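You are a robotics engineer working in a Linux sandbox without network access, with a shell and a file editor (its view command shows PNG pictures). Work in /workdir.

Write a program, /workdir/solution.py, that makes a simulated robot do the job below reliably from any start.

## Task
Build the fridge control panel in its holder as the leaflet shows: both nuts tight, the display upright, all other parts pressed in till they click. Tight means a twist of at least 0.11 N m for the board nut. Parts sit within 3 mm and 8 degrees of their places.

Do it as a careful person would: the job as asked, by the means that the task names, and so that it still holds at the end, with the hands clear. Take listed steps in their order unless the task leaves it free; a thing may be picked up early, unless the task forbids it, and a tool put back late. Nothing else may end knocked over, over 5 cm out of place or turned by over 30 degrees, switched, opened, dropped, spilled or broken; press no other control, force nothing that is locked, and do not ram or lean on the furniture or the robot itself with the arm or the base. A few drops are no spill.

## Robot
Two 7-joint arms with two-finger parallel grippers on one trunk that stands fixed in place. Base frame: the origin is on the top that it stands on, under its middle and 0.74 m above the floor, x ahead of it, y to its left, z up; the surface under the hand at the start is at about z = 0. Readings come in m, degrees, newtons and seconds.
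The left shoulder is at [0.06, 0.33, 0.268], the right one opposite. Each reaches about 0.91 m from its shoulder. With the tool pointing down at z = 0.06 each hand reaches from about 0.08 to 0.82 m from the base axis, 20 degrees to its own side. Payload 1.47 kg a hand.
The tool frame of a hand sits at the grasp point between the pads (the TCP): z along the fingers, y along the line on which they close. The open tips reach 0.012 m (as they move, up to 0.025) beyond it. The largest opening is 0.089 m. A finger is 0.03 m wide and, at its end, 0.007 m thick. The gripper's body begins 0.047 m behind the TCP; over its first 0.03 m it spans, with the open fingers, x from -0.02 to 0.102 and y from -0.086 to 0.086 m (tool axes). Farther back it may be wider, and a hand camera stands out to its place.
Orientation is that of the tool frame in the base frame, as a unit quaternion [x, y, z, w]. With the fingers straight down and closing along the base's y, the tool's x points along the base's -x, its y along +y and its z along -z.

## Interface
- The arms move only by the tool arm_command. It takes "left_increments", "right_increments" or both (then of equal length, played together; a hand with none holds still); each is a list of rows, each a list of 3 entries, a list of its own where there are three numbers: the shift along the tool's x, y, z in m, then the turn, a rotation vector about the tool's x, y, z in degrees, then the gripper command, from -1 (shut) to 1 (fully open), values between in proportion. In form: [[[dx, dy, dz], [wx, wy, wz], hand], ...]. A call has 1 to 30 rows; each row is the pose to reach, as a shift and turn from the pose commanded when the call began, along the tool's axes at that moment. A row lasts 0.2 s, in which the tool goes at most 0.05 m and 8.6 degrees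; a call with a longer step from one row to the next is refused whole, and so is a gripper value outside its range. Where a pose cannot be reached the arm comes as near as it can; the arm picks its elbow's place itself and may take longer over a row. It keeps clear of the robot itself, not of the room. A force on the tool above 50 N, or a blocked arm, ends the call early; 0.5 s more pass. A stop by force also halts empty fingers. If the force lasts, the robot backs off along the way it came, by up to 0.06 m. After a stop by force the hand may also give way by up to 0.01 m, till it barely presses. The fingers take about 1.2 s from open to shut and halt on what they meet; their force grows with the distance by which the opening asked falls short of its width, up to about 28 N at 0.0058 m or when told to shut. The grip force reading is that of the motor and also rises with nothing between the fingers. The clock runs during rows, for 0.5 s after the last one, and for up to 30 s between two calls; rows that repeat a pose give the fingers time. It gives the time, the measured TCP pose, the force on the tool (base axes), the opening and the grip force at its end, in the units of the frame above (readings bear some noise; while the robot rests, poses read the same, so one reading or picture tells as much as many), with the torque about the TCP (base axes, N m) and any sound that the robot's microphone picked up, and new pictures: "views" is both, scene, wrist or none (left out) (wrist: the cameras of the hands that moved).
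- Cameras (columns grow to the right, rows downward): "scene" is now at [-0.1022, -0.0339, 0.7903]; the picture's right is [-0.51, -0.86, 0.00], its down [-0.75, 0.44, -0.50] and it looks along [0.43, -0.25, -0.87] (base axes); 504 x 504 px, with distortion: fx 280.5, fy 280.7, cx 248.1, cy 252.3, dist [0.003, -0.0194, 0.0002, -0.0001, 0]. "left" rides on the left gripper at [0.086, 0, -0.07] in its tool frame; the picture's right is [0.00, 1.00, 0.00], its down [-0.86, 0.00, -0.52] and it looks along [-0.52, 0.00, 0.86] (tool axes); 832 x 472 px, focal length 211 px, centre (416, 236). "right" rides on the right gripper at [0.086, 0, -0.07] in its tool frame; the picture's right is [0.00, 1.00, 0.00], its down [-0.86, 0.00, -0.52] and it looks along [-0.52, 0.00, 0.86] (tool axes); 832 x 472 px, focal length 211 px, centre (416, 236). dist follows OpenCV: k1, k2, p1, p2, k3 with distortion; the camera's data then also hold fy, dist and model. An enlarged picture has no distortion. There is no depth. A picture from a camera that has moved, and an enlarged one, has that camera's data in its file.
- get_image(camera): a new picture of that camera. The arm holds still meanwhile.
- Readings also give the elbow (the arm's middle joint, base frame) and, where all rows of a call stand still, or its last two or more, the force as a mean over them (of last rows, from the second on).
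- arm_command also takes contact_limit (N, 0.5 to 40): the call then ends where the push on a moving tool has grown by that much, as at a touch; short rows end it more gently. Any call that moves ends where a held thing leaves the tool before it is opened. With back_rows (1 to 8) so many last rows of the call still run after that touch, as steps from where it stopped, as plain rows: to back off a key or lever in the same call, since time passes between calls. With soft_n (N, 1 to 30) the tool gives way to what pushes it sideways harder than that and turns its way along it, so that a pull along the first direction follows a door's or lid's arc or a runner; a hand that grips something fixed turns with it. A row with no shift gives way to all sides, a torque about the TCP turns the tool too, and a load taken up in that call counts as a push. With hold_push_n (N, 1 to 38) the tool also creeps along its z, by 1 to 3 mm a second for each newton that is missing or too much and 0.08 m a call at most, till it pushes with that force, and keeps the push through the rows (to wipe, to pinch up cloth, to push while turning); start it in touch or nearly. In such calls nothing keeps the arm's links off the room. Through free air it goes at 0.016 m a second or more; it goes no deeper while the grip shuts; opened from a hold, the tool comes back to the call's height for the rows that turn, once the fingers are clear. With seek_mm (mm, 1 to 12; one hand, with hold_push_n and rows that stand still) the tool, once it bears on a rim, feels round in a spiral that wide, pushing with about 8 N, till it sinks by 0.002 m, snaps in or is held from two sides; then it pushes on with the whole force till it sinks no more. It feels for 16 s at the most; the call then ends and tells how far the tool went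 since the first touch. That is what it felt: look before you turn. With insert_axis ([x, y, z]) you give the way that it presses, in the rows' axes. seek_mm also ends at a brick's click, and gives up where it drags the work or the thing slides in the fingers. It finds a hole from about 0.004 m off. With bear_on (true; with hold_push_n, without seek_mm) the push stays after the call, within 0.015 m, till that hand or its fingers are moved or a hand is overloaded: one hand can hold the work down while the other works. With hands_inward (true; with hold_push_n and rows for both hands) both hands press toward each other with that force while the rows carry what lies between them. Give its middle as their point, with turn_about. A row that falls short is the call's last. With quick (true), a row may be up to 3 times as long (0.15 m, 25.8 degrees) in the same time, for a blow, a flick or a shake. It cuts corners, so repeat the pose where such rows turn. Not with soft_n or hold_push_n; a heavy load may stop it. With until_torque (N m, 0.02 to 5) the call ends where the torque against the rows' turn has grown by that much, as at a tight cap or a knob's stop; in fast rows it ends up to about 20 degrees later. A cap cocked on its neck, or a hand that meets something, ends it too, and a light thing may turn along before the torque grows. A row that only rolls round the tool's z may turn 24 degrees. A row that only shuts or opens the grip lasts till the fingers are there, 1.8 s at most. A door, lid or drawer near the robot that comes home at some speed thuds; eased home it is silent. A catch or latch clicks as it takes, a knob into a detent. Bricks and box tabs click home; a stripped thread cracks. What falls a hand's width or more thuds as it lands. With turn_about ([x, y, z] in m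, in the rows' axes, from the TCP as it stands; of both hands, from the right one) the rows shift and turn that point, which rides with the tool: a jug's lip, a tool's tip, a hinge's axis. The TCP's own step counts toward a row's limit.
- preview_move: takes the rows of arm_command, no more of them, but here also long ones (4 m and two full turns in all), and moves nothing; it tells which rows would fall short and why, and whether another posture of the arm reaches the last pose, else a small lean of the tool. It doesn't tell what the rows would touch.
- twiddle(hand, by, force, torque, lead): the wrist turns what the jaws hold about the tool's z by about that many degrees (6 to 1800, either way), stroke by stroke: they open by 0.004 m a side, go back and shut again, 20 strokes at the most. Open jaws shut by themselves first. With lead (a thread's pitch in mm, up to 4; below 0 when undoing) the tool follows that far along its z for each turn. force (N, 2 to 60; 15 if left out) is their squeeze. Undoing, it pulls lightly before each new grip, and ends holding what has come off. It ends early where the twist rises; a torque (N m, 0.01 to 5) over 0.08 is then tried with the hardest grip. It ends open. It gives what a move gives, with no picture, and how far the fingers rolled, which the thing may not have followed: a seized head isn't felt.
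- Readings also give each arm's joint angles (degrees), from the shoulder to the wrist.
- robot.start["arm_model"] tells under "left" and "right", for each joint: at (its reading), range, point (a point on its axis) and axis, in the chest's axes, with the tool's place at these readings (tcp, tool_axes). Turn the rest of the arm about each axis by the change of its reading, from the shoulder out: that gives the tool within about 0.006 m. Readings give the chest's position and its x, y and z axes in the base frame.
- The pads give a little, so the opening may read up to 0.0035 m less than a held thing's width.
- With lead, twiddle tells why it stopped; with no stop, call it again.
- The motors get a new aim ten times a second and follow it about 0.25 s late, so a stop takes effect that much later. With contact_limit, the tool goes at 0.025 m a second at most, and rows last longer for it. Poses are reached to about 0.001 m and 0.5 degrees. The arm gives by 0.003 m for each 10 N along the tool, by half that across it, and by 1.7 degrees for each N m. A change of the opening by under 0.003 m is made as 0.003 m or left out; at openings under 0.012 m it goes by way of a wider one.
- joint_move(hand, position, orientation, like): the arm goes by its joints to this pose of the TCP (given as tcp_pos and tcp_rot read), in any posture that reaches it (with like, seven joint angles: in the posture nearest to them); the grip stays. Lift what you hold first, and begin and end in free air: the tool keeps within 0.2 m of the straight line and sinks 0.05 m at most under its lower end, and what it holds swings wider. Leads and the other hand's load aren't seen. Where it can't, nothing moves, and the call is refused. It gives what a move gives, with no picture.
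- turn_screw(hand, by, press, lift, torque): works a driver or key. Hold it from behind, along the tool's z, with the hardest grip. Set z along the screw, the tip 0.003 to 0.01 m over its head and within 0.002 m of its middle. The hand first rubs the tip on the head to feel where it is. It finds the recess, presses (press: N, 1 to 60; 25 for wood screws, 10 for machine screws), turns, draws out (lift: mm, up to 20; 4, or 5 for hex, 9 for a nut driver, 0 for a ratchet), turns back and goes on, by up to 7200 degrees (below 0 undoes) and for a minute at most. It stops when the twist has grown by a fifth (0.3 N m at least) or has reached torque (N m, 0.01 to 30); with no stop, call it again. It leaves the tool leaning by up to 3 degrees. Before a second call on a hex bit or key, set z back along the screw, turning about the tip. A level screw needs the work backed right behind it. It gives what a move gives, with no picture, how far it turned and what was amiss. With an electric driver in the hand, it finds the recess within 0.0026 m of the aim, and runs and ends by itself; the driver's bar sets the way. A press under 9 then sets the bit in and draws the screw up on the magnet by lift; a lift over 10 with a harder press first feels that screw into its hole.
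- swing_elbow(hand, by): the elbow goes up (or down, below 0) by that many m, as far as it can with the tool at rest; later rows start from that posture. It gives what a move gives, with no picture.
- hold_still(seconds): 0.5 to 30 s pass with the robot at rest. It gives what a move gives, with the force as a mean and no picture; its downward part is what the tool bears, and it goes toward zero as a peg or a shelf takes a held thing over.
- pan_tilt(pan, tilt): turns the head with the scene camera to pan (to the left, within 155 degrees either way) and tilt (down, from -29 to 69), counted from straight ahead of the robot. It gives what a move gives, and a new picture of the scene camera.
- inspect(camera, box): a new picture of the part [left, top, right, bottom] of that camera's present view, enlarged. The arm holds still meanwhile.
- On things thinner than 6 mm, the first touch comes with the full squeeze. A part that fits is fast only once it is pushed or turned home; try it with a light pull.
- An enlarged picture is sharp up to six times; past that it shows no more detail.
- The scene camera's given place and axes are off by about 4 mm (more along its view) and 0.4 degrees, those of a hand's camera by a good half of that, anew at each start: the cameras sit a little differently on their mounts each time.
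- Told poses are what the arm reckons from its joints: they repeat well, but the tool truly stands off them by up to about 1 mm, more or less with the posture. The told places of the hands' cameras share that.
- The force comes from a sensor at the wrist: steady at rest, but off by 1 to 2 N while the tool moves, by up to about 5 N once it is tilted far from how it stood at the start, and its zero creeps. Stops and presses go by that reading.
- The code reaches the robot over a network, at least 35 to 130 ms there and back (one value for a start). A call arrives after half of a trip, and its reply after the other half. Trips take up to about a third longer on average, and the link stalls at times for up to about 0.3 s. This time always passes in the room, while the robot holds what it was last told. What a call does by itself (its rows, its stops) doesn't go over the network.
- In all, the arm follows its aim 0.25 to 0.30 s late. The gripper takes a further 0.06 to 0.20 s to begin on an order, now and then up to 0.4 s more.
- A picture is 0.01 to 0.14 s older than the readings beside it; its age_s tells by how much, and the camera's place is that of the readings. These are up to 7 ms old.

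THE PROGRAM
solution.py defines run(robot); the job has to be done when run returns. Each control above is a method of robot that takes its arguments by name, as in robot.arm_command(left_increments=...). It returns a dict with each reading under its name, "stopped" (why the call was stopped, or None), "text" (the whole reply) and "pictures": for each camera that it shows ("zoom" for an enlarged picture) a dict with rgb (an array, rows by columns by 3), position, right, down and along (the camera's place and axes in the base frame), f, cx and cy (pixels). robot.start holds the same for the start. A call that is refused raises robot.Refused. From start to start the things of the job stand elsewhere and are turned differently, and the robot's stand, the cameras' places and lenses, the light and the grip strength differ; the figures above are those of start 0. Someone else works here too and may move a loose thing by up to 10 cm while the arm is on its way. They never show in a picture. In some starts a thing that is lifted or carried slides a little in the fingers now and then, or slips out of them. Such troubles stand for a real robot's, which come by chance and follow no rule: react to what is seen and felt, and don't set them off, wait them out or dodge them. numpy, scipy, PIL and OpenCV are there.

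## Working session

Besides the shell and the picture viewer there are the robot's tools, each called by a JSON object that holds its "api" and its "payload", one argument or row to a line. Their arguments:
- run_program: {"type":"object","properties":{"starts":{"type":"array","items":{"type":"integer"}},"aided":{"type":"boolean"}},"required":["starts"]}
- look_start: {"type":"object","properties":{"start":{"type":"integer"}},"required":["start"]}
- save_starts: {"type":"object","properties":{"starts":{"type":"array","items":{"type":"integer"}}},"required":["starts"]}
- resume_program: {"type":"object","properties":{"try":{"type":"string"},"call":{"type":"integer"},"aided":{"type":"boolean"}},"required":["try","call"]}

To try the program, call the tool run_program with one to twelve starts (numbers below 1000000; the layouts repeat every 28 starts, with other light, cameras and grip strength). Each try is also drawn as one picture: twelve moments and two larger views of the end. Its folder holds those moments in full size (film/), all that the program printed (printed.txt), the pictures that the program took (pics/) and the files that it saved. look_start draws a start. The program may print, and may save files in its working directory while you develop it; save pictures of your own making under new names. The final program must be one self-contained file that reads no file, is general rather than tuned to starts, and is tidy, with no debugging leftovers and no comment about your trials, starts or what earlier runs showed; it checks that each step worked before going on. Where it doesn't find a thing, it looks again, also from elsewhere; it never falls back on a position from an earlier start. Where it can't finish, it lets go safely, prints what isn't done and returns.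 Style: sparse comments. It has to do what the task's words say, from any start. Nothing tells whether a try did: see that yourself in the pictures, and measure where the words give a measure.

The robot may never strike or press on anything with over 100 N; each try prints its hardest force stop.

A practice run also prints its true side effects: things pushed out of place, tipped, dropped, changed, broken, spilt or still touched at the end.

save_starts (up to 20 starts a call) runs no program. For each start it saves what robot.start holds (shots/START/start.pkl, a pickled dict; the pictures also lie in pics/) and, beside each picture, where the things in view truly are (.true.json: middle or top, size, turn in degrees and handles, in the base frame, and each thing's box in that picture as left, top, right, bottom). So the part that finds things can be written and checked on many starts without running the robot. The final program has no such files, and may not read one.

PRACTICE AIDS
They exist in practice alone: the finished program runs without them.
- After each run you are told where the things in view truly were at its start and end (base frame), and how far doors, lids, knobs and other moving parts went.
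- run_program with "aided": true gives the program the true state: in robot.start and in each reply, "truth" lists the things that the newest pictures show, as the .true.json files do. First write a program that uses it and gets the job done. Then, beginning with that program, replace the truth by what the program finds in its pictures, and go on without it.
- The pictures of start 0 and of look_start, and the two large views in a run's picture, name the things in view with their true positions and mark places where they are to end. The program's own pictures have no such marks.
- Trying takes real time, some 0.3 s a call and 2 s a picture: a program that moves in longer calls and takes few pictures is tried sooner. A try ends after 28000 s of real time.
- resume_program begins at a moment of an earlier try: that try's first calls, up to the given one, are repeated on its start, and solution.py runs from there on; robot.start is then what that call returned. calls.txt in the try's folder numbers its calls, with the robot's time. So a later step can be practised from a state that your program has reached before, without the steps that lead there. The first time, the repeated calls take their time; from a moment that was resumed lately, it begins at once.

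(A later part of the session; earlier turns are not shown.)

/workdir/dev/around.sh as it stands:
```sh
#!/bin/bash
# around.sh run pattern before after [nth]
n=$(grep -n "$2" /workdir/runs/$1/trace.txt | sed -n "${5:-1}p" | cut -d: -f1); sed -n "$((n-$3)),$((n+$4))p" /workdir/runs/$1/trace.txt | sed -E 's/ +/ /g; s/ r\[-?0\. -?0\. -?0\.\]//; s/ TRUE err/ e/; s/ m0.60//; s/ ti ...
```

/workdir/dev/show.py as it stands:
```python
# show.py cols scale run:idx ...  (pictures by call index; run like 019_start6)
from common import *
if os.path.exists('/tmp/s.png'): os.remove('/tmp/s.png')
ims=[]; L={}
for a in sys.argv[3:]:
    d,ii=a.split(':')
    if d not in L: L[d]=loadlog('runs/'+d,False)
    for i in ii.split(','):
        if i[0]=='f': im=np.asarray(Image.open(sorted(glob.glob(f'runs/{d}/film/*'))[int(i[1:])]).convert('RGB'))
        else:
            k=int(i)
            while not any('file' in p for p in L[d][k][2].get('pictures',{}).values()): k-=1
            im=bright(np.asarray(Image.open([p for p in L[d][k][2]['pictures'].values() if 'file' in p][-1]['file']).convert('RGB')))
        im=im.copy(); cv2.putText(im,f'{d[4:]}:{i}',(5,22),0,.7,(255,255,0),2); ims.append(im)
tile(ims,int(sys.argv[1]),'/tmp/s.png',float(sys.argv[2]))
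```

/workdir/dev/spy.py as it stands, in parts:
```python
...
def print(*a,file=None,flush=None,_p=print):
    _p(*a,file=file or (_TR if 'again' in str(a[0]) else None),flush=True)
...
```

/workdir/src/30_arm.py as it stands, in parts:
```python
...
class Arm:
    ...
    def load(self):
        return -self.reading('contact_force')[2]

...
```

```bash
cd /workdir && for r in 128 130 139 113; do echo == $r; bash dev/around.sh 032_start$r "take == fuse" 0 30 1 | grep -E "refine fuse|sink|touch|push|HEARD"; done; python - <<'E'
import pickle,glob
for d in sorted(glob.glob('runs/03[12]_start*')):
    L=pickle.load(open(d+'/log.pkl','rb'))
    o=[]
    for n,kw,r in L:
        for t in r.get('truth') or []:
            if t['name']=='fuse': o.append(t)
    t=o[-1]; print(d[5:],t['centre'],t['yaw'],t['tilt'],t['foot_top_z'],end=' | ')
E
```

```text
== 128
 482 sink 4.5 of 13 F[0.3 -0.1 -0.3]
 488 refine fuse s0.97 n77 d[0.1 -1.7 0. ] e[1. -1.2 0. ] yaw-0.1 tilt8 z[0.039, 0.046]
 494 sink 0.0 of 10 F[0.4 -0.3 -0.4]
 498 refine fuse s0.98 n96 d[0. -1.6 0. ] e[1. 0.2 0. ] yaw-0.0 tilt8 z[0.039, 0.046]
 501 sink -0.2 of 10 F[0.6 -0.2 -0.3]
 505 refine fuse s0.98 n96 d[-0.1 -0.5 0. ] e[1. 0. -1.] yaw0.8 tilt8 z[0.039, 0.046]
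 510 sink -0.2 of 10 F[0.6 -0.3 -0.3]
 521 sink 8.3 of 15 F[0.5 -0.5 -0.4]
 521 touch 4.3
 522 HEARD snap
 523 push True ((12, 20, 28, 37),)
 525 refine fuse s0.91 n75 d[-1.3 -0.4 0. ] e[0.7 -0.8 -1. ] yaw-0.2 tilt38 z[0.034, 0.043]
 534 sink -0.4 of 18 F[0.4 -0.4 -0.4]
 543 sink 16.4 of 26 F[0.2 -0.5 -0.3]
 557 sink -0.3 of 18 F[0.5 -0.5 -0.6]
== 130
 482 sink 5.1 of 13 F[-0.3 0.1 0.2]
 487 refine fuse s0.99 n96 d[0.4 -0.9 0. ] e[1.4 -0.2 0. ] yaw-0.0 tilt9 z[0.038, 0.046]
 490 sink 0.0 of 10 F[-0.3 -0.4 0.1]
 494 refine fuse s0.98 n96 d[0.4 -0.9 0. ] e[1.3 -0. 0. ] yaw0.3 tilt9 z[0.038, 0.046]
 498 sink -0.3 of 10 F[-0.3 -0.2 0.1]
 502 refine fuse s0.99 n96 d[0.4 -0.7 0. ] e[1.2 -0. 0. ] yaw0.2 tilt9 z[0.038, 0.046]
 506 sink -0.2 of 10 F[-0.8 -0.1 0.4]
 514 sink 7.3 of 15 F[-0.7 -0.4 0.6]
 514 touch 3.3
 515 HEARD snap
 516 push True ((12, 20, 28, 37),)
 518 refine fuse s0.96 n96 d[-0.2 0.1 0. ] e[0.6 -0.2 -1. ] yaw-1.8 tilt14 z[0.034, 0.044]
 524 sink 0.0 of 18 F[-0.7 -0.1 0.4]
 536 sink 2.4 of 10 F[-0.7 -0.4 0.8]
 539 push False ((9, 16),)
 547 sink 5.1 of 12 F[-0.7 -0.2 0.7]
 547 touch 1.1
== 139
 420 sink 4.7 of 13 F[0.7 0.1 -0.5]
 425 refine fuse s0.96 n96 d[-0.2 1.3 0. ] e[0.5 1.1 0. ] yaw0.2 tilt8 z[0.039, 0.046]
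 430 sink -0.6 of 10 F[-0.1 0. -1. ]
 434 refine fuse s0.90 n96 d[-0.1 1.2 0. ] e[0.2 1.2 0. ] yaw0.1 tilt8 z[0.039, 0.046]
 439 sink -0.4 of 10 F[-0.1 0.1 -0.7]
 443 refine fuse s0.94 n96 d[-0.1 1.1 0. ] e[0.3 0.9 0. ] yaw0.1 tilt8 z[0.039, 0.046]
 447 sink 0.5 of 10 F[0.1 -0.1 -0.8]
 455 sink 9.1 of 15 F[-0.1 -0.2 -0.9]
 455 touch 5.1
 459 HEARD snap
 460 push True ((12, 20, 28, 37),)
 462 refine fuse s0.93 n75 d[0.8 2. 0. ] e[0.1 0.8 0. ] yaw-0.0 tilt8 z[0.034, 0.041]
 473 sink 0.1 of 18 F[0. -0.2 -0.9]
 482 sink 15.5 of 26 F[0.4 0.3 -0.9]
 491 sink -0.2 of 18 F[0.1 0.3 -0.5]
== 113
 425 sink 4.5 of 13 F[0.4 0.5 -0.3]
 431 refine fuse s0.99 n96 d[0.1 0.8 0. ] e[-0.1 0.2 0. ] yaw-0.3 tilt8 z[0.039, 0.046]
 434 sink -0.4 of 10 F[0.1 0.5 -0.6]
 438 refine fuse s0.99 n96 d[0. 0.5 0. ] e[-0.1 -0.1 0. ] yaw-0.5 tilt8 z[0.039, 0.046]
 441 sink 0.6 of 10 F[0.2 0.5 -0.6]
 445 refine fuse s0.99 n96 d[-0. 0.6 0. ] e[-0.2 -0.1 0. ] yaw-0.5 tilt8 z[0.039, 0.046]
 448 sink -0.6 of 10 F[0.1 0.4 -0.3]
 456 sink 8.2 of 15 F[-0.1 0.3 0.1]
 456 touch 4.2
 457 HEARD snap
 458 push True ((12, 20, 28, 37),)
 460 refine fuse s0.89 n96 d[-0.1 1. 0. ] e[-0.2 0.3 0. ] yaw-0.3 tilt11 z[0.034, 0.042]
 467 sink 0.1 of 18 F[-0.2 0.4 -0.1]
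 482 sink 0.2 of 18 F[-0.2 0.4 0.1]
031_start101 [0.315, -0.066, 0.038] -90.0 26 [0.034, 0.042] | 031_start108 [0.316, -0.067, 0.038] -90.0 29 [0.034, 0.043] | 031_start110 [0.317, -0.066, 0.038] -90.0 16 [0.034, 0.042] | 031_start117 [0.316, -0.167, 0.038] -90.0 26 [0.034, 0.042] | 031_start122 [0.317, -0.067, 0.038] -90.0 10 [0.034, 0.042] | 031_start123 [0.317, -0.067, 0.038] -90.0 13 [0.034, 0.042] | 031_start127 [0.316, -0.267, 0.038] -90.0 22 [0.034, 0.042] | 031_start134 [0.317, -0.067, 0.038] -90.0 23 [0.034, 0.042] | 031_start135 [0.317, -0.066, 0.038] -90.0 11 [0.034, 0.042] | 031_start87 [0.317, -0.066, 0.038] -90.0 22 [0.034, 0.042] | 031_start91 [0.266, -0.116, 0.038] -90.0 23 [0.034, 0.042] | 031_start98 [0.317, -0.067, 0.038] -90.0 21 [0.034, 0.042] | 032_start113 [0.317, -0.067, 0.038] -90.0 11 [0.034, 0.042] | 032_start114 [0.316, -0.117, 0.038] -90.0 27 [0.034, 0.042] | 032_start116 [0.316, -0.066, 0.038] 90.0 40 [0.034, 0.043] | 032_start118 [0.316, -0.067, 0.038] -90.0 23 [0.034, 0.042] | 032_start124 [0.316, -0.065, 0.038] -90.0 17 [0.034, 0.042] | 032_start128 [0.316, -0.117, 0.039] -90.0 38 [0.034, 0.043] | 032_start129 [0.316, -0.065, 0.038] -90.0 20 [0.034, 0.042] | 032_start130 [0.316, -0.067, 0.039] -90.0 14 [0.034, 0.044] | 032_start132 [0.316, -0.067, 0.038] -90.0 25 [0.034, 0.042] | 032_start133 [0.317, -0.117, 0.038] -90.0 28 [0.034, 0.042] | 032_start139 [0.315, -0.066, 0.038] -90.0 9 [0.034, 0.042] | 032_start163 [0.317, -0.065, 0.038] -90.0 27 [0.034, 0.042] | 
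```

```bash
cd /workdir && python dev/show.py 2 0.9 032_start130:502,518 032_start128:525 032_start133:518 && python - <<'E'
import pickle,glob
for d in ('runs/032_start130','runs/032_start128'):
    L=pickle.load(open(d+'/log.pkl','rb')); last=None
    for k,(n,kw,r) in enumerate(L):
        for t in r.get('truth') or []:
            if t['name']=='fuse' and k>478:
                s=(t['centre'],t['yaw'],t['tilt'],t['foot_top_z'])
                if s!=last: print(k,s)
                last=s
E
```

```text
479 ([0.316, -0.068, 0.051], -90.0, 9, [0.047, 0.055])
480 ([0.315, -0.069, 0.05], -90.0, 9, [0.046, 0.054])
481 ([0.315, -0.069, 0.042], -90.0, 9, [0.038, 0.046])
491 ([0.315, -0.068, 0.042], -90.0, 9, [0.038, 0.046])
507 ([0.315, -0.067, 0.042], -90.0, 9, [0.038, 0.046])
515 ([0.315, -0.067, 0.039], -90.0, 14, [0.034, 0.044])
535 ([0.316, -0.068, 0.039], -90.0, 14, [0.034, 0.044])
539 ([0.316, -0.067, 0.039], -90.0, 14, [0.034, 0.044])
549 ([0.316, -0.067, 0.039], -90.0, 14, [0.034, 0.043])
550 ([0.316, -0.067, 0.039], -90.0, 14, [0.034, 0.044])
595 ([0.316, -0.067, 0.039], -90.0, 14, [0.034, 0.043])
596 ([0.316, -0.067, 0.039], -90.0, 14, [0.034, 0.044])
607 ([0.316, -0.067, 0.039], -90.0, 14, [0.034, 0.043])
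609 ([0.316, -0.067, 0.039], -90.0, 14, [0.034, 0.044])
634 ([0.316, -0.068, 0.039], -90.0, 14, [0.034, 0.044])
639 ([0.316, -0.067, 0.039], -90.0, 14, [0.034, 0.044])
647 ([0.316, -0.067, 0.039], -90.0, 14, [0.034, 0.043])
649 ([0.316, -0.067, 0.039], -90.0, 14, [0.034, 0.044])
479 ([0.316, -0.119, 0.05], -90.0, 8, [0.046, 0.053])
480 ([0.316, -0.119, 0.051], -90.0, 8, [0.047, 0.055])
481 ([0.316, -0.12, 0.042], -90.0, 8, [0.039, 0.046])
482 ([0.316, -0.119, 0.042], -90.0, 8, [0.039, 0.046])
502 ([0.316, -0.118, 0.043], -90.0, 8, [0.039, 0.046])
511 ([0.316, -0.117, 0.043], -90.0, 8, [0.039, 0.046])
520 ([0.316, -0.117, 0.042], -90.0, 7, [0.039, 0.046])
522 ([0.316, -0.117, 0.039], -90.0, 38, [0.034, 0.043])
523 ([0.315, -0.117, 0.039], -90.0, 38, [0.034, 0.043])
571 ([0.315, -0.118, 0.039], -90.0, 38, [0.034, 0.043])
573 ([0.316, -0.118, 0.039], -90.0, 38, [0.034, 0.043])
574 ([0.316, -0.117, 0.039], -90.0, 38, [0.034, 0.043])
```

View /tmp/s.png

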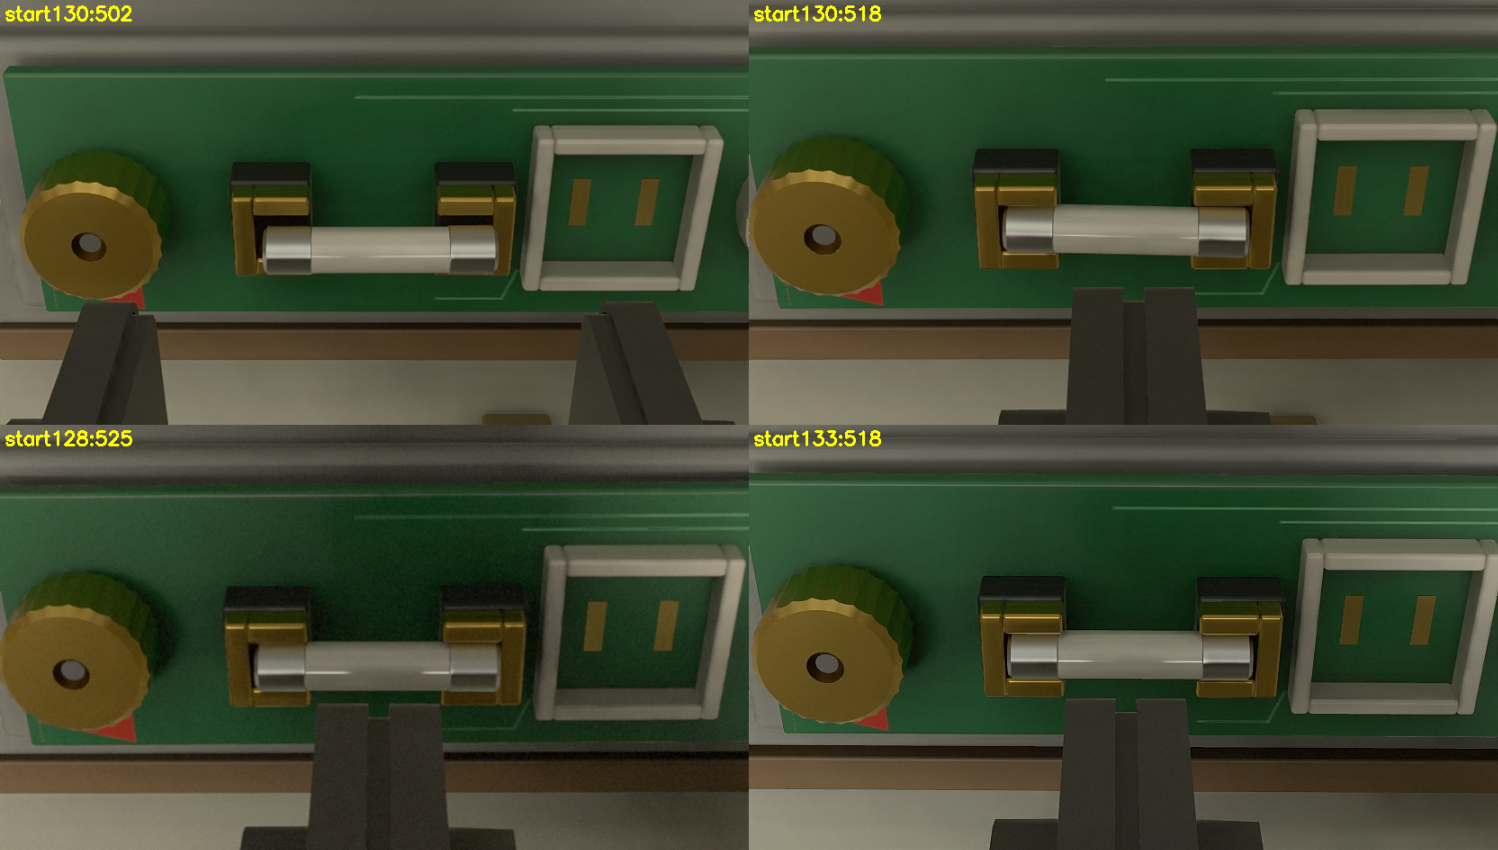

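```bash
cd /workdir && cat src/00_head.py src/10_fit.py
```

```text
"""Builds the fridge control panel: board, nuts, fuse, buzzer, relay, display, cover, key caps."""
import contextlib
import copy
import itertools
from dataclasses import dataclass, replace

import cv2
import numpy as np
from scipy.optimize import minimize
from scipy.sparse.csgraph import dijkstra
from scipy.spatial.transform import Rotation

MM = 0.001
EX, EY, EZ = np.eye(3)


class Trouble(Exception):
    """A step did not work; it may be tried again."""


class Refusal(Trouble):
    """The robot did not take a call."""


class NoWay(Trouble):
    """An arm cannot get to a place."""


class Misfit(Trouble):
    """A part does not go home."""


class Stuck(Trouble):
    """A part cannot be lifted, for it is fast in the panel."""


class GiveUp(Exception):
    """The job cannot be finished."""


# ---------------------------------------------------------------- geometry

def turn(vector):
    return Rotation.from_rotvec(vector).as_matrix()


def turn_vector(matrix):
    return Rotation.from_matrix(matrix).as_rotvec()


def unit(vector):
    return vector / np.linalg.norm(vector, axis=-1, keepdims=True)


def wrap(angle, period=2 * np.pi):
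    return (angle + period / 2) % period - period / 2


class Pose:
    def __init__(self, p=(0, 0, 0), R=None):
        self.p = np.array(p, float)
        self.R = np.eye(3) if R is None else np.array(R, float)

    @staticmethod
    def flat(x, y, z, yaw):
        return Pose((x, y, z), turn(EZ * yaw))

    def __matmul__(self, other):
        return Pose(self.p + self.R @ other.p, self.R @ other.R)

    def __call__(self, points):
        return np.asarray(points) @ self.R.T + self.p

    def inv(self):
        return Pose(-self.R.T @ self.p, self.R.T)

    def shifted(self, by):
        return Pose(self.p + by, self.R)

    def nudged(self, step):
        return Pose(self.p + step[:3], turn(step[3:6]) @ self.R)

    def step_to(self, other):
        return np.r_[other.p - self.p, turn_vector(other.R @ self.R.T)]

    @property
    def yaw(self):
        return np.arctan2(self.R[1, 0], self.R[0, 0])

    @property
    def tilt(self):
        return np.arccos(np.clip(self.R[2, 2], -1, 1))


# ---------------------------------------------------------------- edge models and their fit to pictures

BRIGHT = np.array([1, 1, 1]) / 3
RED = np.array([1, -0.5, -0.5])
GREEN = np.array([-0.5, 1, -0.5])
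BLUE = np.array([-0.7, -0.3, 1])
YELLOW = np.array([0.5, 0.5, -1])
ORANGE = np.array([1, 0, -1])
ANY = np.zeros(3)


def rectangle(x, y, length, width):
    return np.array([x, y]) + np.array([[-1, -1], [1, -1], [1, 1], [-1, 1]]) * [length / 2, width / 2]


def circle(x, y, diameter, corners=36):
    angle = np.arange(corners) * 2 * np.pi / corners
    return np.array([x, y]) + np.c_[np.cos(angle), np.sin(angle)] * diameter / 2


def side_normals(polygon):
    return np.cross(unit(np.c_[np.roll(polygon, -1, 0) - polygon, np.zeros(len(polygon))]), EZ)


class Shape:
    """Edges and hiding solids of a thing, given in mm.

    Each edge point has a tangent, a direction that points into the thing, the colour that grows
    in that direction, and the normals of the two faces that meet there.
    """

    def __init__(self, spacing=2.0):
        self.spacing = spacing
        self.rows = []
        self.solids = []

    def line(self, a, b, inward, colour=ANY, faces=(EZ, EZ), outline=False, tag=0):
        a, b = np.asarray(a, float), np.asarray(b, float)
        count = max(1, int(round(np.linalg.norm(b - a) / self.spacing)))
        for share in (np.arange(count) + 0.5) / count:
            self.rows.append(np.r_[(a + share * (b - a)) * MM, unit(b - a), inward, colour, *faces, outline, tag])
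        return self

    def patch(self, polygon, z, colour=ANY, tag=0):
        """A flat mark; its corners run counter-clockwise."""
        for a, b in zip(polygon, np.roll(polygon, -1, 0)):
            self.line(np.r_[a, z], np.r_[b, z], np.cross(EZ, unit(np.r_[b - a, 0])), colour, tag=tag)
        return self

    def solid(self, polygon, low, high, bevel=0.0):
        out = side_normals(polygon)
        offsets = np.r_[(out[:, :2] * polygon).sum(1), high, -low] - bevel
        self.solids.append((np.vstack([out, EZ, -EZ]), offsets * MM))
        return self

    def prism(self, polygon, low, high, colour=ANY, foot=True, creases=False, bevel=0.0, tag=0):
        """A convex upright solid: its outline in its colour, and its inner edges if asked."""
        out = side_normals(polygon)
        for a, b, side, before in zip(polygon, np.roll(polygon, -1, 0), out, np.roll(out, 1, 0)):
            corner = (side + before) * (1 - side @ before)
            edges = [(np.r_[a, high], np.r_[b, high], EZ, side + EZ), (np.r_[a, low], np.r_[a, high], before, corner),
                     (np.r_[a, low], np.r_[b, low], -EZ, side - EZ)]
            for start, end, face, outward in edges[:2 + foot]:
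                self.line(start - bevel * outward, end - bevel * outward, -side - face, colour, (side, face),
                          not (creases and face is EZ), tag)
        return self.solid(polygon, low, high, bevel)

    def socket(self, inner, outer, low, high, tag=0):
        """A pale rim."""
        self.patch(outer, high, ANY, tag).patch(inner, high, -BRIGHT, tag)
        step = max(1, len(inner) // 8)
        for k in range(0, len(inner), step):
            self.solid(np.array([inner[k - step], outer[k - step], outer[k], inner[k]]), low, high)
        return self

    def add(self, other, pose=Pose()):
        for row in other.rows:
            vectors = row[:18].reshape(6, 3) @ pose.R.T
            self.rows.append(np.r_[vectors[0] + pose.p, *vectors[1:3], row[9:12], *vectors[4:], row[18:]])
        self.solids += [(normals @ pose.R.T, offsets + normals @ pose.R.T @ pose.p) for normals, offsets in other.solids]
        return self

    def done(self):
        rows = np.array(self.rows)
        self.points, self.tangents, self.inward, self.colour, self.face_a, self.face_b = np.split(rows[:, :18], 6, 1)
        self.outline, self.tag = rows[:, 18] > 0, rows[:, 19].astype(int)
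        return self

    def hides(self, eye, points, slack=0.6 * MM):
        hidden = np.zeros(len(points), bool)
        rays = points - eye
        end = 1 - slack / np.linalg.norm(rays, axis=1)
        for normals, offsets in self.solids:
            rate = rays @ normals.T
            rate[np.abs(rate) < 1e-12] = 1e-12
            at = (offsets - 0.15 * MM - normals @ eye) / rate
            enter = np.where(rate < 0, at, 0).max(1)
            leave = np.where(rate > 0, at, 1).min(1)
            hidden |= enter < np.minimum(leave, end)
        return hidden

    def seen_from(self, eye):
        """Indices of the edge points in sight, and their colours."""
        rays = eye - self.points
        a, b = (rays * self.face_a).sum(1) > 0, (rays * self.face_b).sum(1) > 0
        index = np.flatnonzero((a != b) | (a & b & ~self.outline))
        index = index[~self.hides(eye, self.points[index])]
        crease = (a & b & (self.face_a != self.face_b).any(1))[index]
        return index, np.where(crease[:, None], 0, self.colour[index])


class Balls:
    """Balls that hide what lies behind them."""

    def __init__(self, balls):
        self.balls = balls

    def hides(self, eye, points):
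        length = np.linalg.norm(points - eye, axis=1)
        rays, hidden = (points - eye) / length[:, None], np.zeros(len(points), bool)
        for centre, radius in zip(self.balls[:, :3] - eye, self.balls[:, 3]):
            along = rays @ centre
            hidden |= (centre @ centre - along ** 2 < radius ** 2) & (along > 0) & (along < length)
        return hidden


def camera_pose(picture):
    axes = np.c_[picture['right'], picture['down'], picture['along']]
    return Pose(picture['position'], Rotation.from_matrix(axes).as_matrix())


class View:
    """A picture with the corrected pose of its camera, and the shapes that hide parts of it."""

    def __init__(self, picture, mount=np.zeros(6), tint=np.ones(3), tool=None, screens=()):
        self.told = camera_pose(picture)
        self.camera = self.mounted(mount)
        self.f = picture['f']
        self.centre = np.array([picture['cx'], picture['cy']]) - 0.5
        self.tool, self.screens = tool, list(screens)
        self.rgb = picture['rgb']
        self.size = np.array(self.rgb.shape[1::-1])
        self.image = cv2.GaussianBlur((self.rgb / tint).astype(np.float32), (0, 0), 0.8)

    def mounted(self, mount):
        return self.told @ Pose().nudged(mount[:6])

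    def behind(self, screens):
        view = copy.copy(self)
        view.screens = self.screens + list(screens)
        return view

    def project(self, points, camera=None):
        camera = camera or self.camera
        local = (np.asarray(points) - camera.p) @ camera.R
        return self.centre + self.f * local[..., :2] / np.maximum(local[..., 2:], 1e-4)

    def shows(self, points, border=3):
        points = np.asarray(points)
        pixels = self.project(points)
        seen = ((pixels > border) & (pixels < self.size - border)).all(-1)
        for shape, pose in self.screens:
            back = pose.inv()
            seen[seen] = ~shape.hides(back(self.camera.p), back(points[seen]))
        return seen

    def sample(self, pixels):
        flat = np.asarray(pixels, np.float32).reshape(len(pixels), -1, 2)
        values = cv2.remap(self.image, flat, None, cv2.INTER_LINEAR, borderMode=cv2.BORDER_REPLICATE)
        return values.reshape(*np.shape(pixels)[:-1], 3)


def grey_tint(pixels):
    """The colour cast, from pixels of which most are grey."""
    shares = (pixels + 1) / (pixels + 1).mean(1, keepdims=True)
    tint = np.median(shares, 0)
    for width in (0.1, 0.05, 0.03):
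        weight = np.exp(-((shares - tint) ** 2).sum(1) / width ** 2) + 1e-12
        tint = weight @ shares / weight.sum()
    return tint


class Sighting:
    """The edge points of one shape in one view, and the picture's contrast across each of them."""

    def __init__(self, view, shape, place, x, reach):
        self.view, self.place = view, place
        pose, camera = place(x, view)
        index, colour = shape.seen_from(pose.inv()(camera.p))
        keep = view.shows(pose(shape.points[index]))
        self.index, colour = index[keep], colour[keep]
        self.points, self.tag = shape.points[self.index], shape.tag[self.index]
        self.origin = self.pixels(x)
        along = unit(view.project(pose(self.points + 0.2 * MM * shape.tangents[self.index]), camera) - self.origin + 1e-9)
        inward = view.project(pose(self.points + 0.2 * MM * shape.inward[self.index]), camera) - self.origin
        self.normal = along[:, ::-1] * [1, -1]
        self.normal *= np.where((self.normal * inward).sum(1) < 0, -1, 1)[:, None]
        self.pixel = np.maximum((pose(self.points) - camera.p) @ camera.R[:, 2], 0.02) / view.f
        self.steps = int(np.clip(reach / self.pixel.min(), 2, 90)) + 3 if len(self.index) else 3
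        self.contrast = np.zeros((len(self.index), 2 * self.steps - 1))
        if len(self.index):
            self.contrast = self.profile(along, colour, shape.spacing * MM)

    def profile(self, along, colour, spacing):
        across = np.arange(-self.steps, self.steps + 1)[:, None, None] * self.normal[:, None, None]
        width = np.clip(0.4 * spacing / self.pixel, 0.7, 4)[:, None] * np.linspace(-1, 1, 5)
        spots = self.origin[:, None, None] + across + (width[..., None] * along[:, None])[:, None]
        values = self.view.sample(spots).mean(2)
        level = cv2.blur(values.mean(2), (9, 1))[:, 1:-1] + 25
        slope = (values[:, 2:] - values[:, :-2]) / level[..., None]
        signed = (slope * colour[:, None]).sum(2)
        return np.where(colour.any(1)[:, None], np.maximum(signed, 0), np.sqrt((slope ** 2).mean(2)))

    def pixels(self, x):
        pose, camera = self.place(x, self.view)
        return self.view.project(pose(self.points), camera)

    def offsets(self, x):
        return ((self.pixels(x) - self.origin) * self.normal).sum(1)

    def slopes(self, x):
        here = self.offsets(x)
        return np.array([self.offsets(x + step) - here for step in np.eye(len(x)) * 1e-5]).T / 1e-5

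    def support(self, offsets, blur):
        votes = self.contrast / (self.contrast + 0.06)
        votes = cv2.GaussianBlur(votes.astype(np.float32), (0, 1), blur, sigmaY=1e-3)
        column = np.clip(np.rint(offsets).astype(int) + self.steps - 1, 0, votes.shape[1] - 1)
        return votes[np.arange(len(votes)), column].sum(-1)

    def peaks(self, reach):
        """Offset of the nearest clear edge from each point, and a weight for it."""
        at = np.arange(self.contrast.shape[1]) - self.steps + 1
        c = self.contrast
        top = np.pad((c[:, 1:-1] >= c[:, :-2]) & (c[:, 1:-1] > c[:, 2:]), ((0, 0), (1, 1)))
        width = np.maximum(reach / self.pixel, 1.5)[:, None]
        best = np.clip((top * c * np.exp(-(at / width) ** 2)).argmax(1), 1, len(at) - 2)
        rows = np.arange(len(c))
        left, middle, right = c[rows, best - 1], c[rows, best], c[rows, best + 1]
        shift = np.clip(0.5 * (left - right) / np.minimum(left - 2 * middle + right, -1e-6), -0.5, 0.5)
        return at[best] + shift, top[rows, best] * middle ** 2 / (middle ** 2 + 0.04 ** 2)


@dataclass
class Fit:
    x: np.ndarray
    score: float
    count: int
    sightings: list
    hits: list

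    def share(self, tag):
        """How well the edges with a tag fit; middling if they are out of sight."""
        hits = np.concatenate([hit[s.tag == tag] for s, hit in zip(self.sightings, self.hits)] + [[]])
        return hits.mean() if len(hits) else 0.6


def fit_edges(items, x, spread, search=None, reach=(1.2 * MM, 0.7 * MM, 0.5 * MM)):
    """Fits parameters x so that shapes lie on the edges of pictures.

    items: (view, shape, place), where place(x, view) gives the poses of shape and camera.
    spread: how far each parameter may be off. search: (span, step) of each, for a first grid search.
    """
    prior = np.array(x, float)
    x = prior.copy()

    def sight(far):
        return [s for s in (Sighting(*item, x, far) for item in items) if len(s.index)]

    if search is not None:
        axes = [np.linspace(-span, span, 2 * int(round(span / step)) + 1) for span, step in search]
        grid = np.array(list(itertools.product(*axes)))
        votes = np.zeros(len(grid))
        for probe, item in ((Sighting(*item, x, 0), item) for item in items):
            if len(probe.index):
                slopes = probe.slopes(x)
                far = (np.abs(slopes) @ [span for span, _ in search] * probe.pixel).max()
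                blur = max(0.35 * np.median(np.abs(slopes) @ [step * (span > 0) for span, step in search]), 0.6)
                sighting = Sighting(*item, x, far)
                for part in np.array_split(np.arange(len(grid)), len(grid) // 1500 + 1):
                    votes[part] += sighting.support(grid[part] @ slopes.T, blur)
        x = x + grid[np.argmax(votes * (1 - 0.02 * ((grid / spread) ** 2).mean(1)))]
    sightings, hits = [], []
    for far in reach:
        sightings = sight(far)
        if not sightings:
            return Fit(x, 0.0, 0, [], [])
        found, strength = (np.concatenate(v) for v in zip(*(s.peaks(far) for s in sightings)))
        pixel = np.concatenate([s.pixel for s in sightings])
        noise = np.maximum(0.3 * far / pixel, 0.6)
        slopes = np.vstack([s.slopes(x) for s in sightings])
        step = np.zeros(len(x))
        for _ in range(6):
            miss = found - slopes @ step
            weight = 0.3 * strength / (noise ** 2 + miss ** 2) * noise ** 2 / (noise ** 2 + 0.25 * miss ** 2)
            normal = slopes.T @ (weight[:, None] * slopes) + np.diag(1 / np.square(spread))
            step = np.linalg.solve(normal, slopes.T @ (weight * found) + (prior - x) / np.square(spread))
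        x = x + step
        hit = strength * (np.abs(found - slopes @ step) < np.maximum(0.45 * MM / pixel, 1.2))
        hits = np.split(hit, np.cumsum([len(s.index) for s in sightings])[:-1])
    return Fit(x, float(hit.mean()), len(hit), sightings, hits)


FLAT = (0, 1, 5)
LEVEL = (0, 1, 2, 5)
FREE = (0, 1, 2, 3, 4, 5)


def fit_pose(views, shape, pose, free=FLAT, spread=(0.01, 0.01, 0.2), search=None, frame=None, **more):
    """Fits a pose, which moves along and about the free axes of a frame (the base, if none)."""
    frame = frame or Pose()
    local = frame.inv() @ pose

    def posed(x):
        step = np.zeros(6)
        step[list(free)] = x
        return frame @ local.nudged(step)

    items = [(view, shape, lambda x, view: (posed(x), view.camera)) for view in views]
    fit = fit_edges(items, np.zeros(len(free)), np.array(spread), search, **more)
    return posed(fit.x), fit
```

```bash
cd /workdir && cat src/15_find.py; cat dev/build.sh; cat dev/ed.py
```

```text
# ---------------------------------------------------------------- finding things on the bench

def ground(xs, ys, z):
    return np.stack([*np.meshgrid(xs, ys, indexing='ij'), np.full((len(xs), len(ys)), z)], -1)


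def bench_tint(view, wall):
    points = ground(np.arange(0.1, 0.5, 0.005), np.arange(wall + 0.03, wall + 0.65, 0.005), 0)
    return grey_tint(view.sample(view.project(points))[view.shows(points)])


def find_wall(view):
    """The y of the foot of the wall on the right: a long straight step from light to dark."""
    ys = np.arange(-0.3, -0.95, -0.002)
    points = ground(np.arange(0, 0.56, 0.01), ys, 0)
    light, seen = np.log(view.sample(view.project(points)).mean(2) + 8), view.shows(points)
    seen = seen[:, :-5] & seen[:, 5:]
    votes = (np.clip((light[:, :-5] - light[:, 5:]) / 0.2, 0, 1) * seen).sum(0)
    long = np.flatnonzero(votes > np.maximum(0.8 * seen.sum(0), 24))
    return ys[long[0]] - 0.012 if len(long) else None


def find_leaflet(views, holder):
    """The foot of the leaflet, which stands behind the holder."""
    search = [(0.021, 0.003), (0.045, 0.003), (0.14, 0.02)]
    fits = [fit_pose(views, LEAFLET, Pose.flat(holder.p[0] + x, holder.p[1] + y, 0, -np.pi / 2), spread=(0.05, 0.1, 0.2),
                     search=search, reach=(3 * MM, 2 * MM))
            for x in (0.18, 0.22, 0.26) for y in (-0.085, 0, 0.085)]
    pose, fit = max(fits, key=lambda found: found[1].score)
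    return pose if fit.score > 0.3 else None


def plan(views, xs, ys, z, measure, frame=Pose()):
    """A measure of the colours on a level plane of a frame, as a mean over the views that see each spot."""
    points = frame(ground(xs, ys, z))
    total, weights = np.zeros((2, len(xs), len(ys)), np.float32)
    for view in views:
        weight = cv2.resize(view.shows(points[::3, ::3]).astype(np.float32), (len(ys), len(xs)))
        weight /= ((points - view.camera.p) ** 2).sum(-1) ** 2
        total += weight * measure(view.sample(view.project(points)), xs[1] - xs[0])
        weights += weight
    return total / (weights + 1e-6)


def stencil(kind, yaw, cell):
    """Positive on a thing's footprint, negative round it."""
    half = np.array(kind.size[:2]) / 2
    span = int((np.hypot(*half) + 14) * MM / cell)
    local = ground(*[np.arange(-span, span + 1) * cell / MM] * 2, 0) @ turn(EZ * yaw)
    beyond = (np.abs(local[..., :2]) - half).max(-1) if kind.turns else np.linalg.norm(local, axis=-1) - half[0]
    core = (beyond < 0) & (beyond > -(kind.rim or 99))
    ring = ((beyond > 5) & (beyond < 12)) | ((kind.rim > 0) & (beyond < -kind.rim - 6))
    return (core / core.sum() - ring / ring.sum()).astype(np.float32)


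def candidates(views, kind, low, high, level):
    """Poses at which the views show a patch of the thing's colour and size, with their strength."""
    cell = (3 if kind.long else 2) * MM
    xs, ys = np.arange(low[0], high[0], cell), np.arange(low[1], high[1], cell)
    fused = plan(views, xs, ys, level + 0.012 * kind.propped + kind.height * (0.8 if kind.long else 0.5), kind.likeness)
    yaws = np.radians(np.arange(0, 180 / max(kind.turns / 2, 1), 2 if kind.long else 15) if kind.turns else [0])
    scores = np.array([cv2.filter2D(fused, -1, stencil(kind, yaw, cell), borderType=cv2.BORDER_CONSTANT) for yaw in yaws])
    best = scores.max(0)
    for _ in range(5):
        i, j = np.unravel_index(best.argmax(), best.shape)
        if best[i, j] < 0.12:
            return
        yield Pose.flat(xs[i], ys[j], level, yaws[scores[:, i, j].argmax()]), best[i, j]
        best[np.hypot(*np.meshgrid(xs - xs[i], ys - ys[j], indexing='ij')) < 0.3 * sum(kind.size[:2]) * MM + 0.008] = 0


def propped(views, kind, pose):
    """Lifts and pitches a long thing till its colour matches in all views."""
    weights = stencil(kind, 0, 3 * MM)
    xs, used = (np.arange(len(weights)) - len(weights) // 2) * 3 * MM, weights.any(0)

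    def posed(x):
        return pose @ Pose(x[:3] * 0.012, turn(EZ * x[3] * 0.07) @ turn(EY * x[4] * 0.07))

    def mismatch(x):
        return -(plan(views, xs, xs[used], kind.height, kind.likeness, posed(x)) * weights[:, used]).sum()

    simplex = np.vstack([np.zeros(5), np.eye(5)]) + [0, 0, 1, 0, 0]
    return posed(minimize(mismatch, simplex[0], method='Nelder-Mead', options={'initial_simplex': simplex, 'xatol': 0.03}).x)


def refine(views, kind, pose, slack):
    """Fits a thing that lies within slack of a pose."""
    if not kind.long:
        search = [(slack, 0.7 * MM)] * 2 + [(min(40 * slack, 0.2) * bool(kind.turns), 0.04)]
        return fit_pose(views, kind.shape, pose, spread=(2 * slack, 2 * slack, 0.2 if kind.turns else 1e-6), search=search)
    free, spread = (FREE, (0.02, 0.02, 0.01, 0.15, 0.05, 0.05)) if kind.propped else (FLAT, (0.02, 0.02, 0.05))
    spans = {0: (2 * slack, MM), 1: (slack, MM), 5: (5 * slack, 0.006)}
    return fit_pose(views, kind.shape, pose, free, spread, [spans.get(axis, (0, 1)) for axis in free], Pose.flat(*pose.p, pose.yaw),
                    reach=np.array([2, 1.2, 0.7, 0.5]) * MM)


def fit_between_pads(view, kind, pose, along, down):
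    """Fits a small thing in the grip, which may be off by so much along the pads and in height."""
    search = [(1.5 * along, 0.5 * MM), (0, 1), (1.5 * down, 0.5 * MM), (0, 1)]
    return fit_pose([view], kind.shape, pose, LEVEL, (along, 0.5 * MM, down, 0.01 if kind.turns else 1e-6), search,
                    Pose.flat(*pose.p, pose.yaw))


def lies(kind, pose):
    """The ways in which a thing may lie on a patch."""
    yaws = {1: (0, np.pi), 4: (0, 0.4, 0.8, 1.2)}.get(kind.turns, [0])
    if kind.tipping and kind.turns:
        yaws = np.radians(np.arange(0, 360 / kind.turns, 30))
    rolls = (0, 0.35, -0.35) if kind.propped else [0]
    return [pose @ Pose(R=turn(EZ * yaw) @ turn(EX * roll)) for yaw in yaws for roll in rolls]


def best_fit(views, guesses, slack):
    """The kind, pose and fit of the best of the guesses, each of which is a kind and a pose; a near tie goes to the first."""
    fits = [(kind, *refine(views, kind, pose, slack)) for kind, pose in guesses]
    merits = np.array([fit.score + 0.3 * fit.share(MARK) for *_, fit in fits])
    merits += [0.04 * (kind is fits[0][0]) + 0.04 * (abs(wrap(pose.yaw - fits[0][1].yaw)) < 0.3) for kind, pose, _ in fits]
    return fits[merits.argmax()]


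def find(views, forms, low, high, level=0.0):
    """The form and the pose of the best match for a thing in an area, and how good it is."""
    found, worth = None, 0.0
    for patch, strength in candidates(views, forms[0], low, high, level):
        if strength * 0.9 > worth:
            if forms[0].propped:
                patch = propped(views, forms[0], patch)
            kind, pose, fit = best_fit(views, [(form, pose) for form in forms for pose in lies(form, patch)], 5 * MM)
            if fit.score > 0.4 and strength * fit.score > worth:
                found, worth = (kind, pose), strength * fit.score
    return found, worth


def find_near(views, forms, near, radius, bears):
    """The form and the pose of a small thing that two close views show near a pose, at whatever height."""
    patches = [(patch, strength) for level in np.arange(0, 0.06, 0.006)
               for patch, strength in candidates(views, forms[0], near.p - radius, near.p + radius, level) if bears(patch.p)]
    found, worth = None, 0.2
    for patch, strength in [(near, 0.3)] + sorted(patches, key=lambda each: -each[1])[:24]:
        if strength * 0.9 > worth:
            kind, pose, _ = best_fit(views, [(form, pose) for form in forms for pose in lies(form, patch)], 5 * MM)
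            pose, fit = fit_pose(views, kind.shape, pose, LEVEL, (0.003, 0.003, 0.003, 0.05 if kind.turns else 1e-6))
            if fit.score > 0.55 and strength * fit.score > worth:
                found, worth = (kind, pose.shifted(-EZ * pose.p[2] * (pose.p[2] < 2.5 * MM))), strength * fit.score
    return found


class Clutter:
    """How far each spot of the bench is from anything that does not look like bare bench."""
    CELL = 3 * MM

    def __init__(self, views, low, high):
        def odd(rgb, _cell):
            light = np.log(rgb.mean(2) + 10)
            return np.clip(np.maximum(hue_of(rgb)[1] / 0.04, np.abs(light - cv2.blur(light, (7, 7))) / 0.07) - 1, 0, 1)

        self.low = np.array(low)
        share = plan(views, np.arange(low[0], high[0], self.CELL), np.arange(low[1], high[1], self.CELL), 0.004, odd)
        taken = cv2.morphologyEx((share > 0.45).astype(np.uint8), cv2.MORPH_OPEN, np.ones((2, 2)))
        self.gaps = cv2.distanceTransform(1 - taken, cv2.DIST_L2, 5) * self.CELL

    def gap(self, points):
        cells = np.clip(np.rint((points[..., :2] - self.low) / self.CELL).astype(int), 0, np.subtract(self.gaps.shape, 1))
        return self.gaps[cells[..., 0], cells[..., 1]]

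    def hides(self, _eye, points):
        return self.gap(points) == 0
#!/bin/bash
# build.sh [extra dev files...] : solution.py = src + extras
cd /workdir; cat src/*.py "$@" > solution.py; python -m py_compile solution.py
def sub(f,a,b,n=1):
    f='/workdir/'+f; s=open(f).read(); assert s.count(a)>=1,(f,a); open(f,'w').write(s.replace(a,b) if n==0 else s.replace(a,b,n))
def between(f,a,b,new):
    f='/workdir/'+f; s=open(f).read(); i=s.index(a); j=s.index(b,i+1) if b else len(s); open(f,'w').write(s[:i]+new+s[j:])
```

```bash
cd /workdir && bash dev/around.sh 032_start116 "STOP" 9 30 1; echo ....; bash dev/around.sh 032_start133 "STOP" 6 22 1
```

```text
....
 48 measure_hold board s0.91 hold[61.6 0.1 28.4] e[0.6 0.1 0.4] yaw-0.1 tilt0 z[0.051, 0.077]
 50 measure_hold board s0.91 hold[61.6 0.1 28.4] e[1.5 -0.2 0.7] yaw-0.1 tilt0 z[0.042, 0.068]
 55 sink 1.5 of 18 F[0. 0. -0.2]
 58 refine board s0.92 n752 d[0.7 0.1 0.5] tilt0.3 e[1.2 0.2 0.5] yaw-0.0 tilt0 z[0.026, 0.052]
 65 best sight nut s0.67 n106 d[0.2 0. 0. ] e[-0.6 -0.5 -0.5] yaw0.0 tilt0 z[0.0, 0.011]
 70 sink 0.6 of 18 F[-0.1 -0.4 0. ]
 73 STOP arm_command stopped in row 5 (right hand): the held thing left the tool; the commanded pose is now the measured one
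 73 RAISE take Trouble the nut is not in the fingers
Trying again: the nut is not in the fingers.
 75 fell_home False
 78 examine 0.09 2s nut [211.6 -502.4 0. ] e[-0.4 -0.4 -0.5] yaw0.0 tilt0 z[0.0, 0.011]
 78 search nut [211.6 -502.4 0. ] e[-0.4 -0.4 -0.5] yaw0.0 tilt0 z[0.0, 0.011]
 81 best sight nut s0.67 n106 d[0.3 0.1 0. ] e[-0. -0.3 -0.5] yaw0.0 tilt0 z[0.0, 0.011]
 85 sink 1.0 of 18 F[0.1 -0.3 -0.2]
 88 take == nut right g0,0,13 o18.8 lean25 q[-1. 10. -22. 140. 158. -48. -36.]
 93 sink 16.3 of 26 F[0.1 0. 0.2]
 95 put_down 
 104 best sight nut s0.92 n106 d[-0.2 0.5 0. ] e[0.8 0.5 -0.5] yaw0.0 tilt0 z[0.0, 0.011]
 107 sink 0.1 of 18 F[0.2 -0.1 -0.1]
 110 STOP arm_command stopped in row 7 (right hand): the held thing left the tool; the commanded pose is now the measured one
 110 RAISE take Trouble the nut is not in the fingers
Trying again: the nut is not in the fingers.
 112 fell_home False
 116 examine 0.09 1s nut [294.8 -527.6 0. ] e[0.8 -0.6 -0.5] yaw0.0 tilt180 z[0.0, 0.011]
 116 search nut [294.8 -527.6 0. ] e[0.8 -0.6 -0.5] yaw0.0 tilt180 z[0.0, 0.011]
 121 best sight nut s0.84 n84 d[-0.4 -0.4 0. ] e[0.4 -1. -0.5] yaw0.0 tilt180 z[0.0, 0.011]
 123 sink -0.5 of 18 F[0.3 0. 0.1]
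 126 take == nut right g0,0,13 o19.3 lean45 q[-6. -5. -5. 153. -50. 62. 146.]
 131 sink 17.0 of 26 F[0.6 0.1 0.1]sed: invalid option -- '3'
Usage: sed [OPTION]... {script-only-if-no-other-script} [input-file]...

  -n, --quiet, --silent
                 suppress automatic printing of pattern space
      --debug
                 annotate program execution
  -e script, --expression=script
                 add the script to the commands to be executed
  -f script-file, --file=script-file
                 add the contents of script-file to the commands to be executed
  --follow-symlinks
                 follow symlinks when processing in place
  -i[SUFFIX], --in-place[=SUFFIX]
                 edit files in place (makes backup if SUFFIX supplied)
  -l N, --line-length=N
                 specify the desired line-wrap length for the 'l' command
  --posix
                 disable all GNU extensions.
  -E, -r, --regexp-extended
                 use extended regular expressions in the script
                 (for portability use POSIX -E).
  -s, --separate
                 consider files as separate rather than as a single,
                 continuous long stream.
      --sandbox
                 operate in sandbox mode (disable e/r/w commands).
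  -u, --unbuffered
                 load minimal amounts of data from the input files and flush
                 the output buffers more often
  -z, --null-data
                 separate lines by NUL characters
      --help     display this help and exit
      --version  output version information and exit

If no -e, --expression, -f, or --file option is given, then the first
non-option argument is taken as the sed script to interpret.  All
remaining arguments are names of input files; if no input files are
specified, then the standard input is read.

GNU sed home page: <https://www.gnu.org/software/sed/>.
General help using GNU software: <https://www.gnu.org/gethelp/>.
```

```bash
cd /workdir && sed -n 1,32p runs/032_start116/trace.txt | sed -E 's/ +/ /g' | cut -c1-170; echo; for d in runs/03[012]_start*; do n=$(grep -c "left the tool" $d/trace.txt); if [ $n -gt 0 ]; then echo -n "${d:5} "; grep -E "left the tool|take ==" $d/trace.txt | grep -B1 "left the tool" | grep -E "take ==|left the" | sed -E 's/.*take == ([a-z]+ ?[a-z]*) (right|left) (g[^ ]*).*(lean-?[0-9]+).*/\1 \3 \4/; s/.*STOP (joint_move|arm_command).*/->\1;/' | tr '\n' ' '; echo; fi; done
```

```text
 35 t59 survey holder[ 314.4 -165.7 0. ] board[ 210.2 -189.9 12.1] cover[ 488.4 -168.8 0. ] fuse rest[291.3 69.6 0. ] fuse[290.3 68.8 11.8] display[ 466.1 -380.6 0. ] rel
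 41 t70 fit measure_plate pin/plate s0.66 n492 d[-0.8 1.1 0.5] r[0. 0. 0.] 
 45 t77 best sight board s0.84 m0.95 n852 d[ 0.9 0.4 -0.5] tilt0.4 TRUE err[ 0. -0.5 -0.4] yaw-0.3 tilt0 z[0.012, 0.038]
 48 t81 sink -0.4 of 18 F[0. 0. 0.1]
 50 t85 take == board right g4,0,13 o30.1 lean0 q[ 27. -45. 24. 178. 24. 47. -63.]
 53 t91 STOP joint_move stopped (right hand): the held thing left the tool; the commanded pose is now the measured one
 53 t91 RAISE fit Trouble the right arm was stopped on its way
Trying again: the right arm was stopped on its way.
 55 t93 refine board s0.15 n656 d[2.7 3.3 0.3] tilt1.0 TRUE err[32. 6.5 3.3] yaw-22.2 tilt12 z[0.007, 0.065]
 55 t93 fell_home False
 65 t109 search board [ 286.7 -168.6 23.3] TRUE err[-1.8 -0.5 0. ] yaw-0.0 tilt12 z[0.007, 0.065]
 73 t122 fit measure_plate pin/plate s0.70 n321 d[-0.4 -1.2 -0. ] r[ 0. 0. -0.1] 
 76 t126 best sight board s0.87 m0.99 n798 d[0.8 1.2 0.2] tilt12.6 TRUE err[-1.3 0.4 0.1] yaw-0.1 tilt12 z[0.007, 0.065]
 79 t130 sink -0.4 of 18 F[ 0.1 -0.3 0.4]
 82 t134 take == board right g4,0,13 o30.1 lean13 q[ 29. -31. 14. 176. -3. 24. -69.]
 83 t135 STOP joint_move stopped (right hand): the held thing left the tool; the commanded pose is now the measured one
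 83 t135 RAISE fit Trouble the right arm was stopped on its way
Trying again: the right arm was stopped on its way.
 86 t138 refine board s0.18 n817 d[-2. -4.2 -0.4] tilt2.8 TRUE err[37.6 0.4 6.6] yaw-14.8 tilt15 z[0.004, 0.061]
 86 t138 fell_home False
 96 t156 search board [ 276. -170.2 20. ] TRUE err[-1.4 -1.1 0.6] yaw0.3 tilt15 z[0.004, 0.061]
 102 t170 fit measure_plate pin/plate s0.62 n366 d[ 0.3 0.5 -0.4] r[ 0. 0. -0.1] 
 106 t174 best sight board s0.88 m0.98 n851 d[2. 0.7 0.1] tilt15.2 TRUE err[ 0.5 -0.5 0.7] yaw0.2 tilt15 z[0.004, 0.061]
 108 t178 sink -0.5 of 18 F[ 0. -0.1 0.3]
 111 t181 take == board right g4,0,13 o30.1 lean15 q[ 14. -5. 37. 150. 161. -26. -37.]
 114 t184 measure_hold board s0.84 hold[-3.8 -0. 27.5] TRUE err[-0.4 0.5 0.1] yaw-0.2 tilt1 z[0.049, 0.078]
 117 t186 measure_hold board s0.82 hold[-3.6 0.1 27.4] TRUE err[-0.3 -0.3 0.4] yaw-0.2 tilt0 z[0.042, 0.069]
 120 t193 sink 1.6 of 18 F[0.4 0.2 0.1]
 123 t196 refine board s0.85 n853 d[ 0.3 -0.5 0.2] tilt0.5 TRUE err[ 0.2 -0.3 0.2] yaw-0.2 tilt0 z[0.026, 0.052]
 129 t206 best sight nut s0.87 m0.60 n106 d[-0.5 2. 0. ] tilt0.0 TRUE err[-0.4 1. -0.5] yaw0.0 tilt0 z[0.0, 0.011]
 133 t212 sink -0.1 of 18 F[ 0.7 -0.1 0.1]
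 136 t216 take == nut right g0,0,13 o18.7 lean0 q[ 3. -9. 0. 152. 0. 37. -87.]

030_start101 green cap g0,0,13 lean20 ->arm_command; 
030_start108 nut g0,0,13 lean45 ->arm_command; ->arm_command; 
030_start110 fuse g0,0,13 lean20 ->arm_command; 
030_start92 board g4,0,13 lean1 ->arm_command; 
031_start101 display g0,0,13 lean0 ->arm_command; 
031_start122 display g0,0,13 lean0 ->arm_command; 
031_start135 display g0,0,13 lean0 ->arm_command; 
031_start98 nut g0,0,13 lean25 ->arm_command; 
032_start113 orange cap g0,0,13 lean25 ->arm_command; 
032_start116 board g4,0,13 lean0 ->joint_move; board g4,0,13 lean13 ->joint_move; orange cap g0,0,13 lean20 ->joint_move; 
032_start133 board g-62,0,13 lean0 ->arm_command; nut g0,0,13 lean25 ->arm_command; 
032_start139 buzzer g0,0,13 lean0 ->joint_move; 
```

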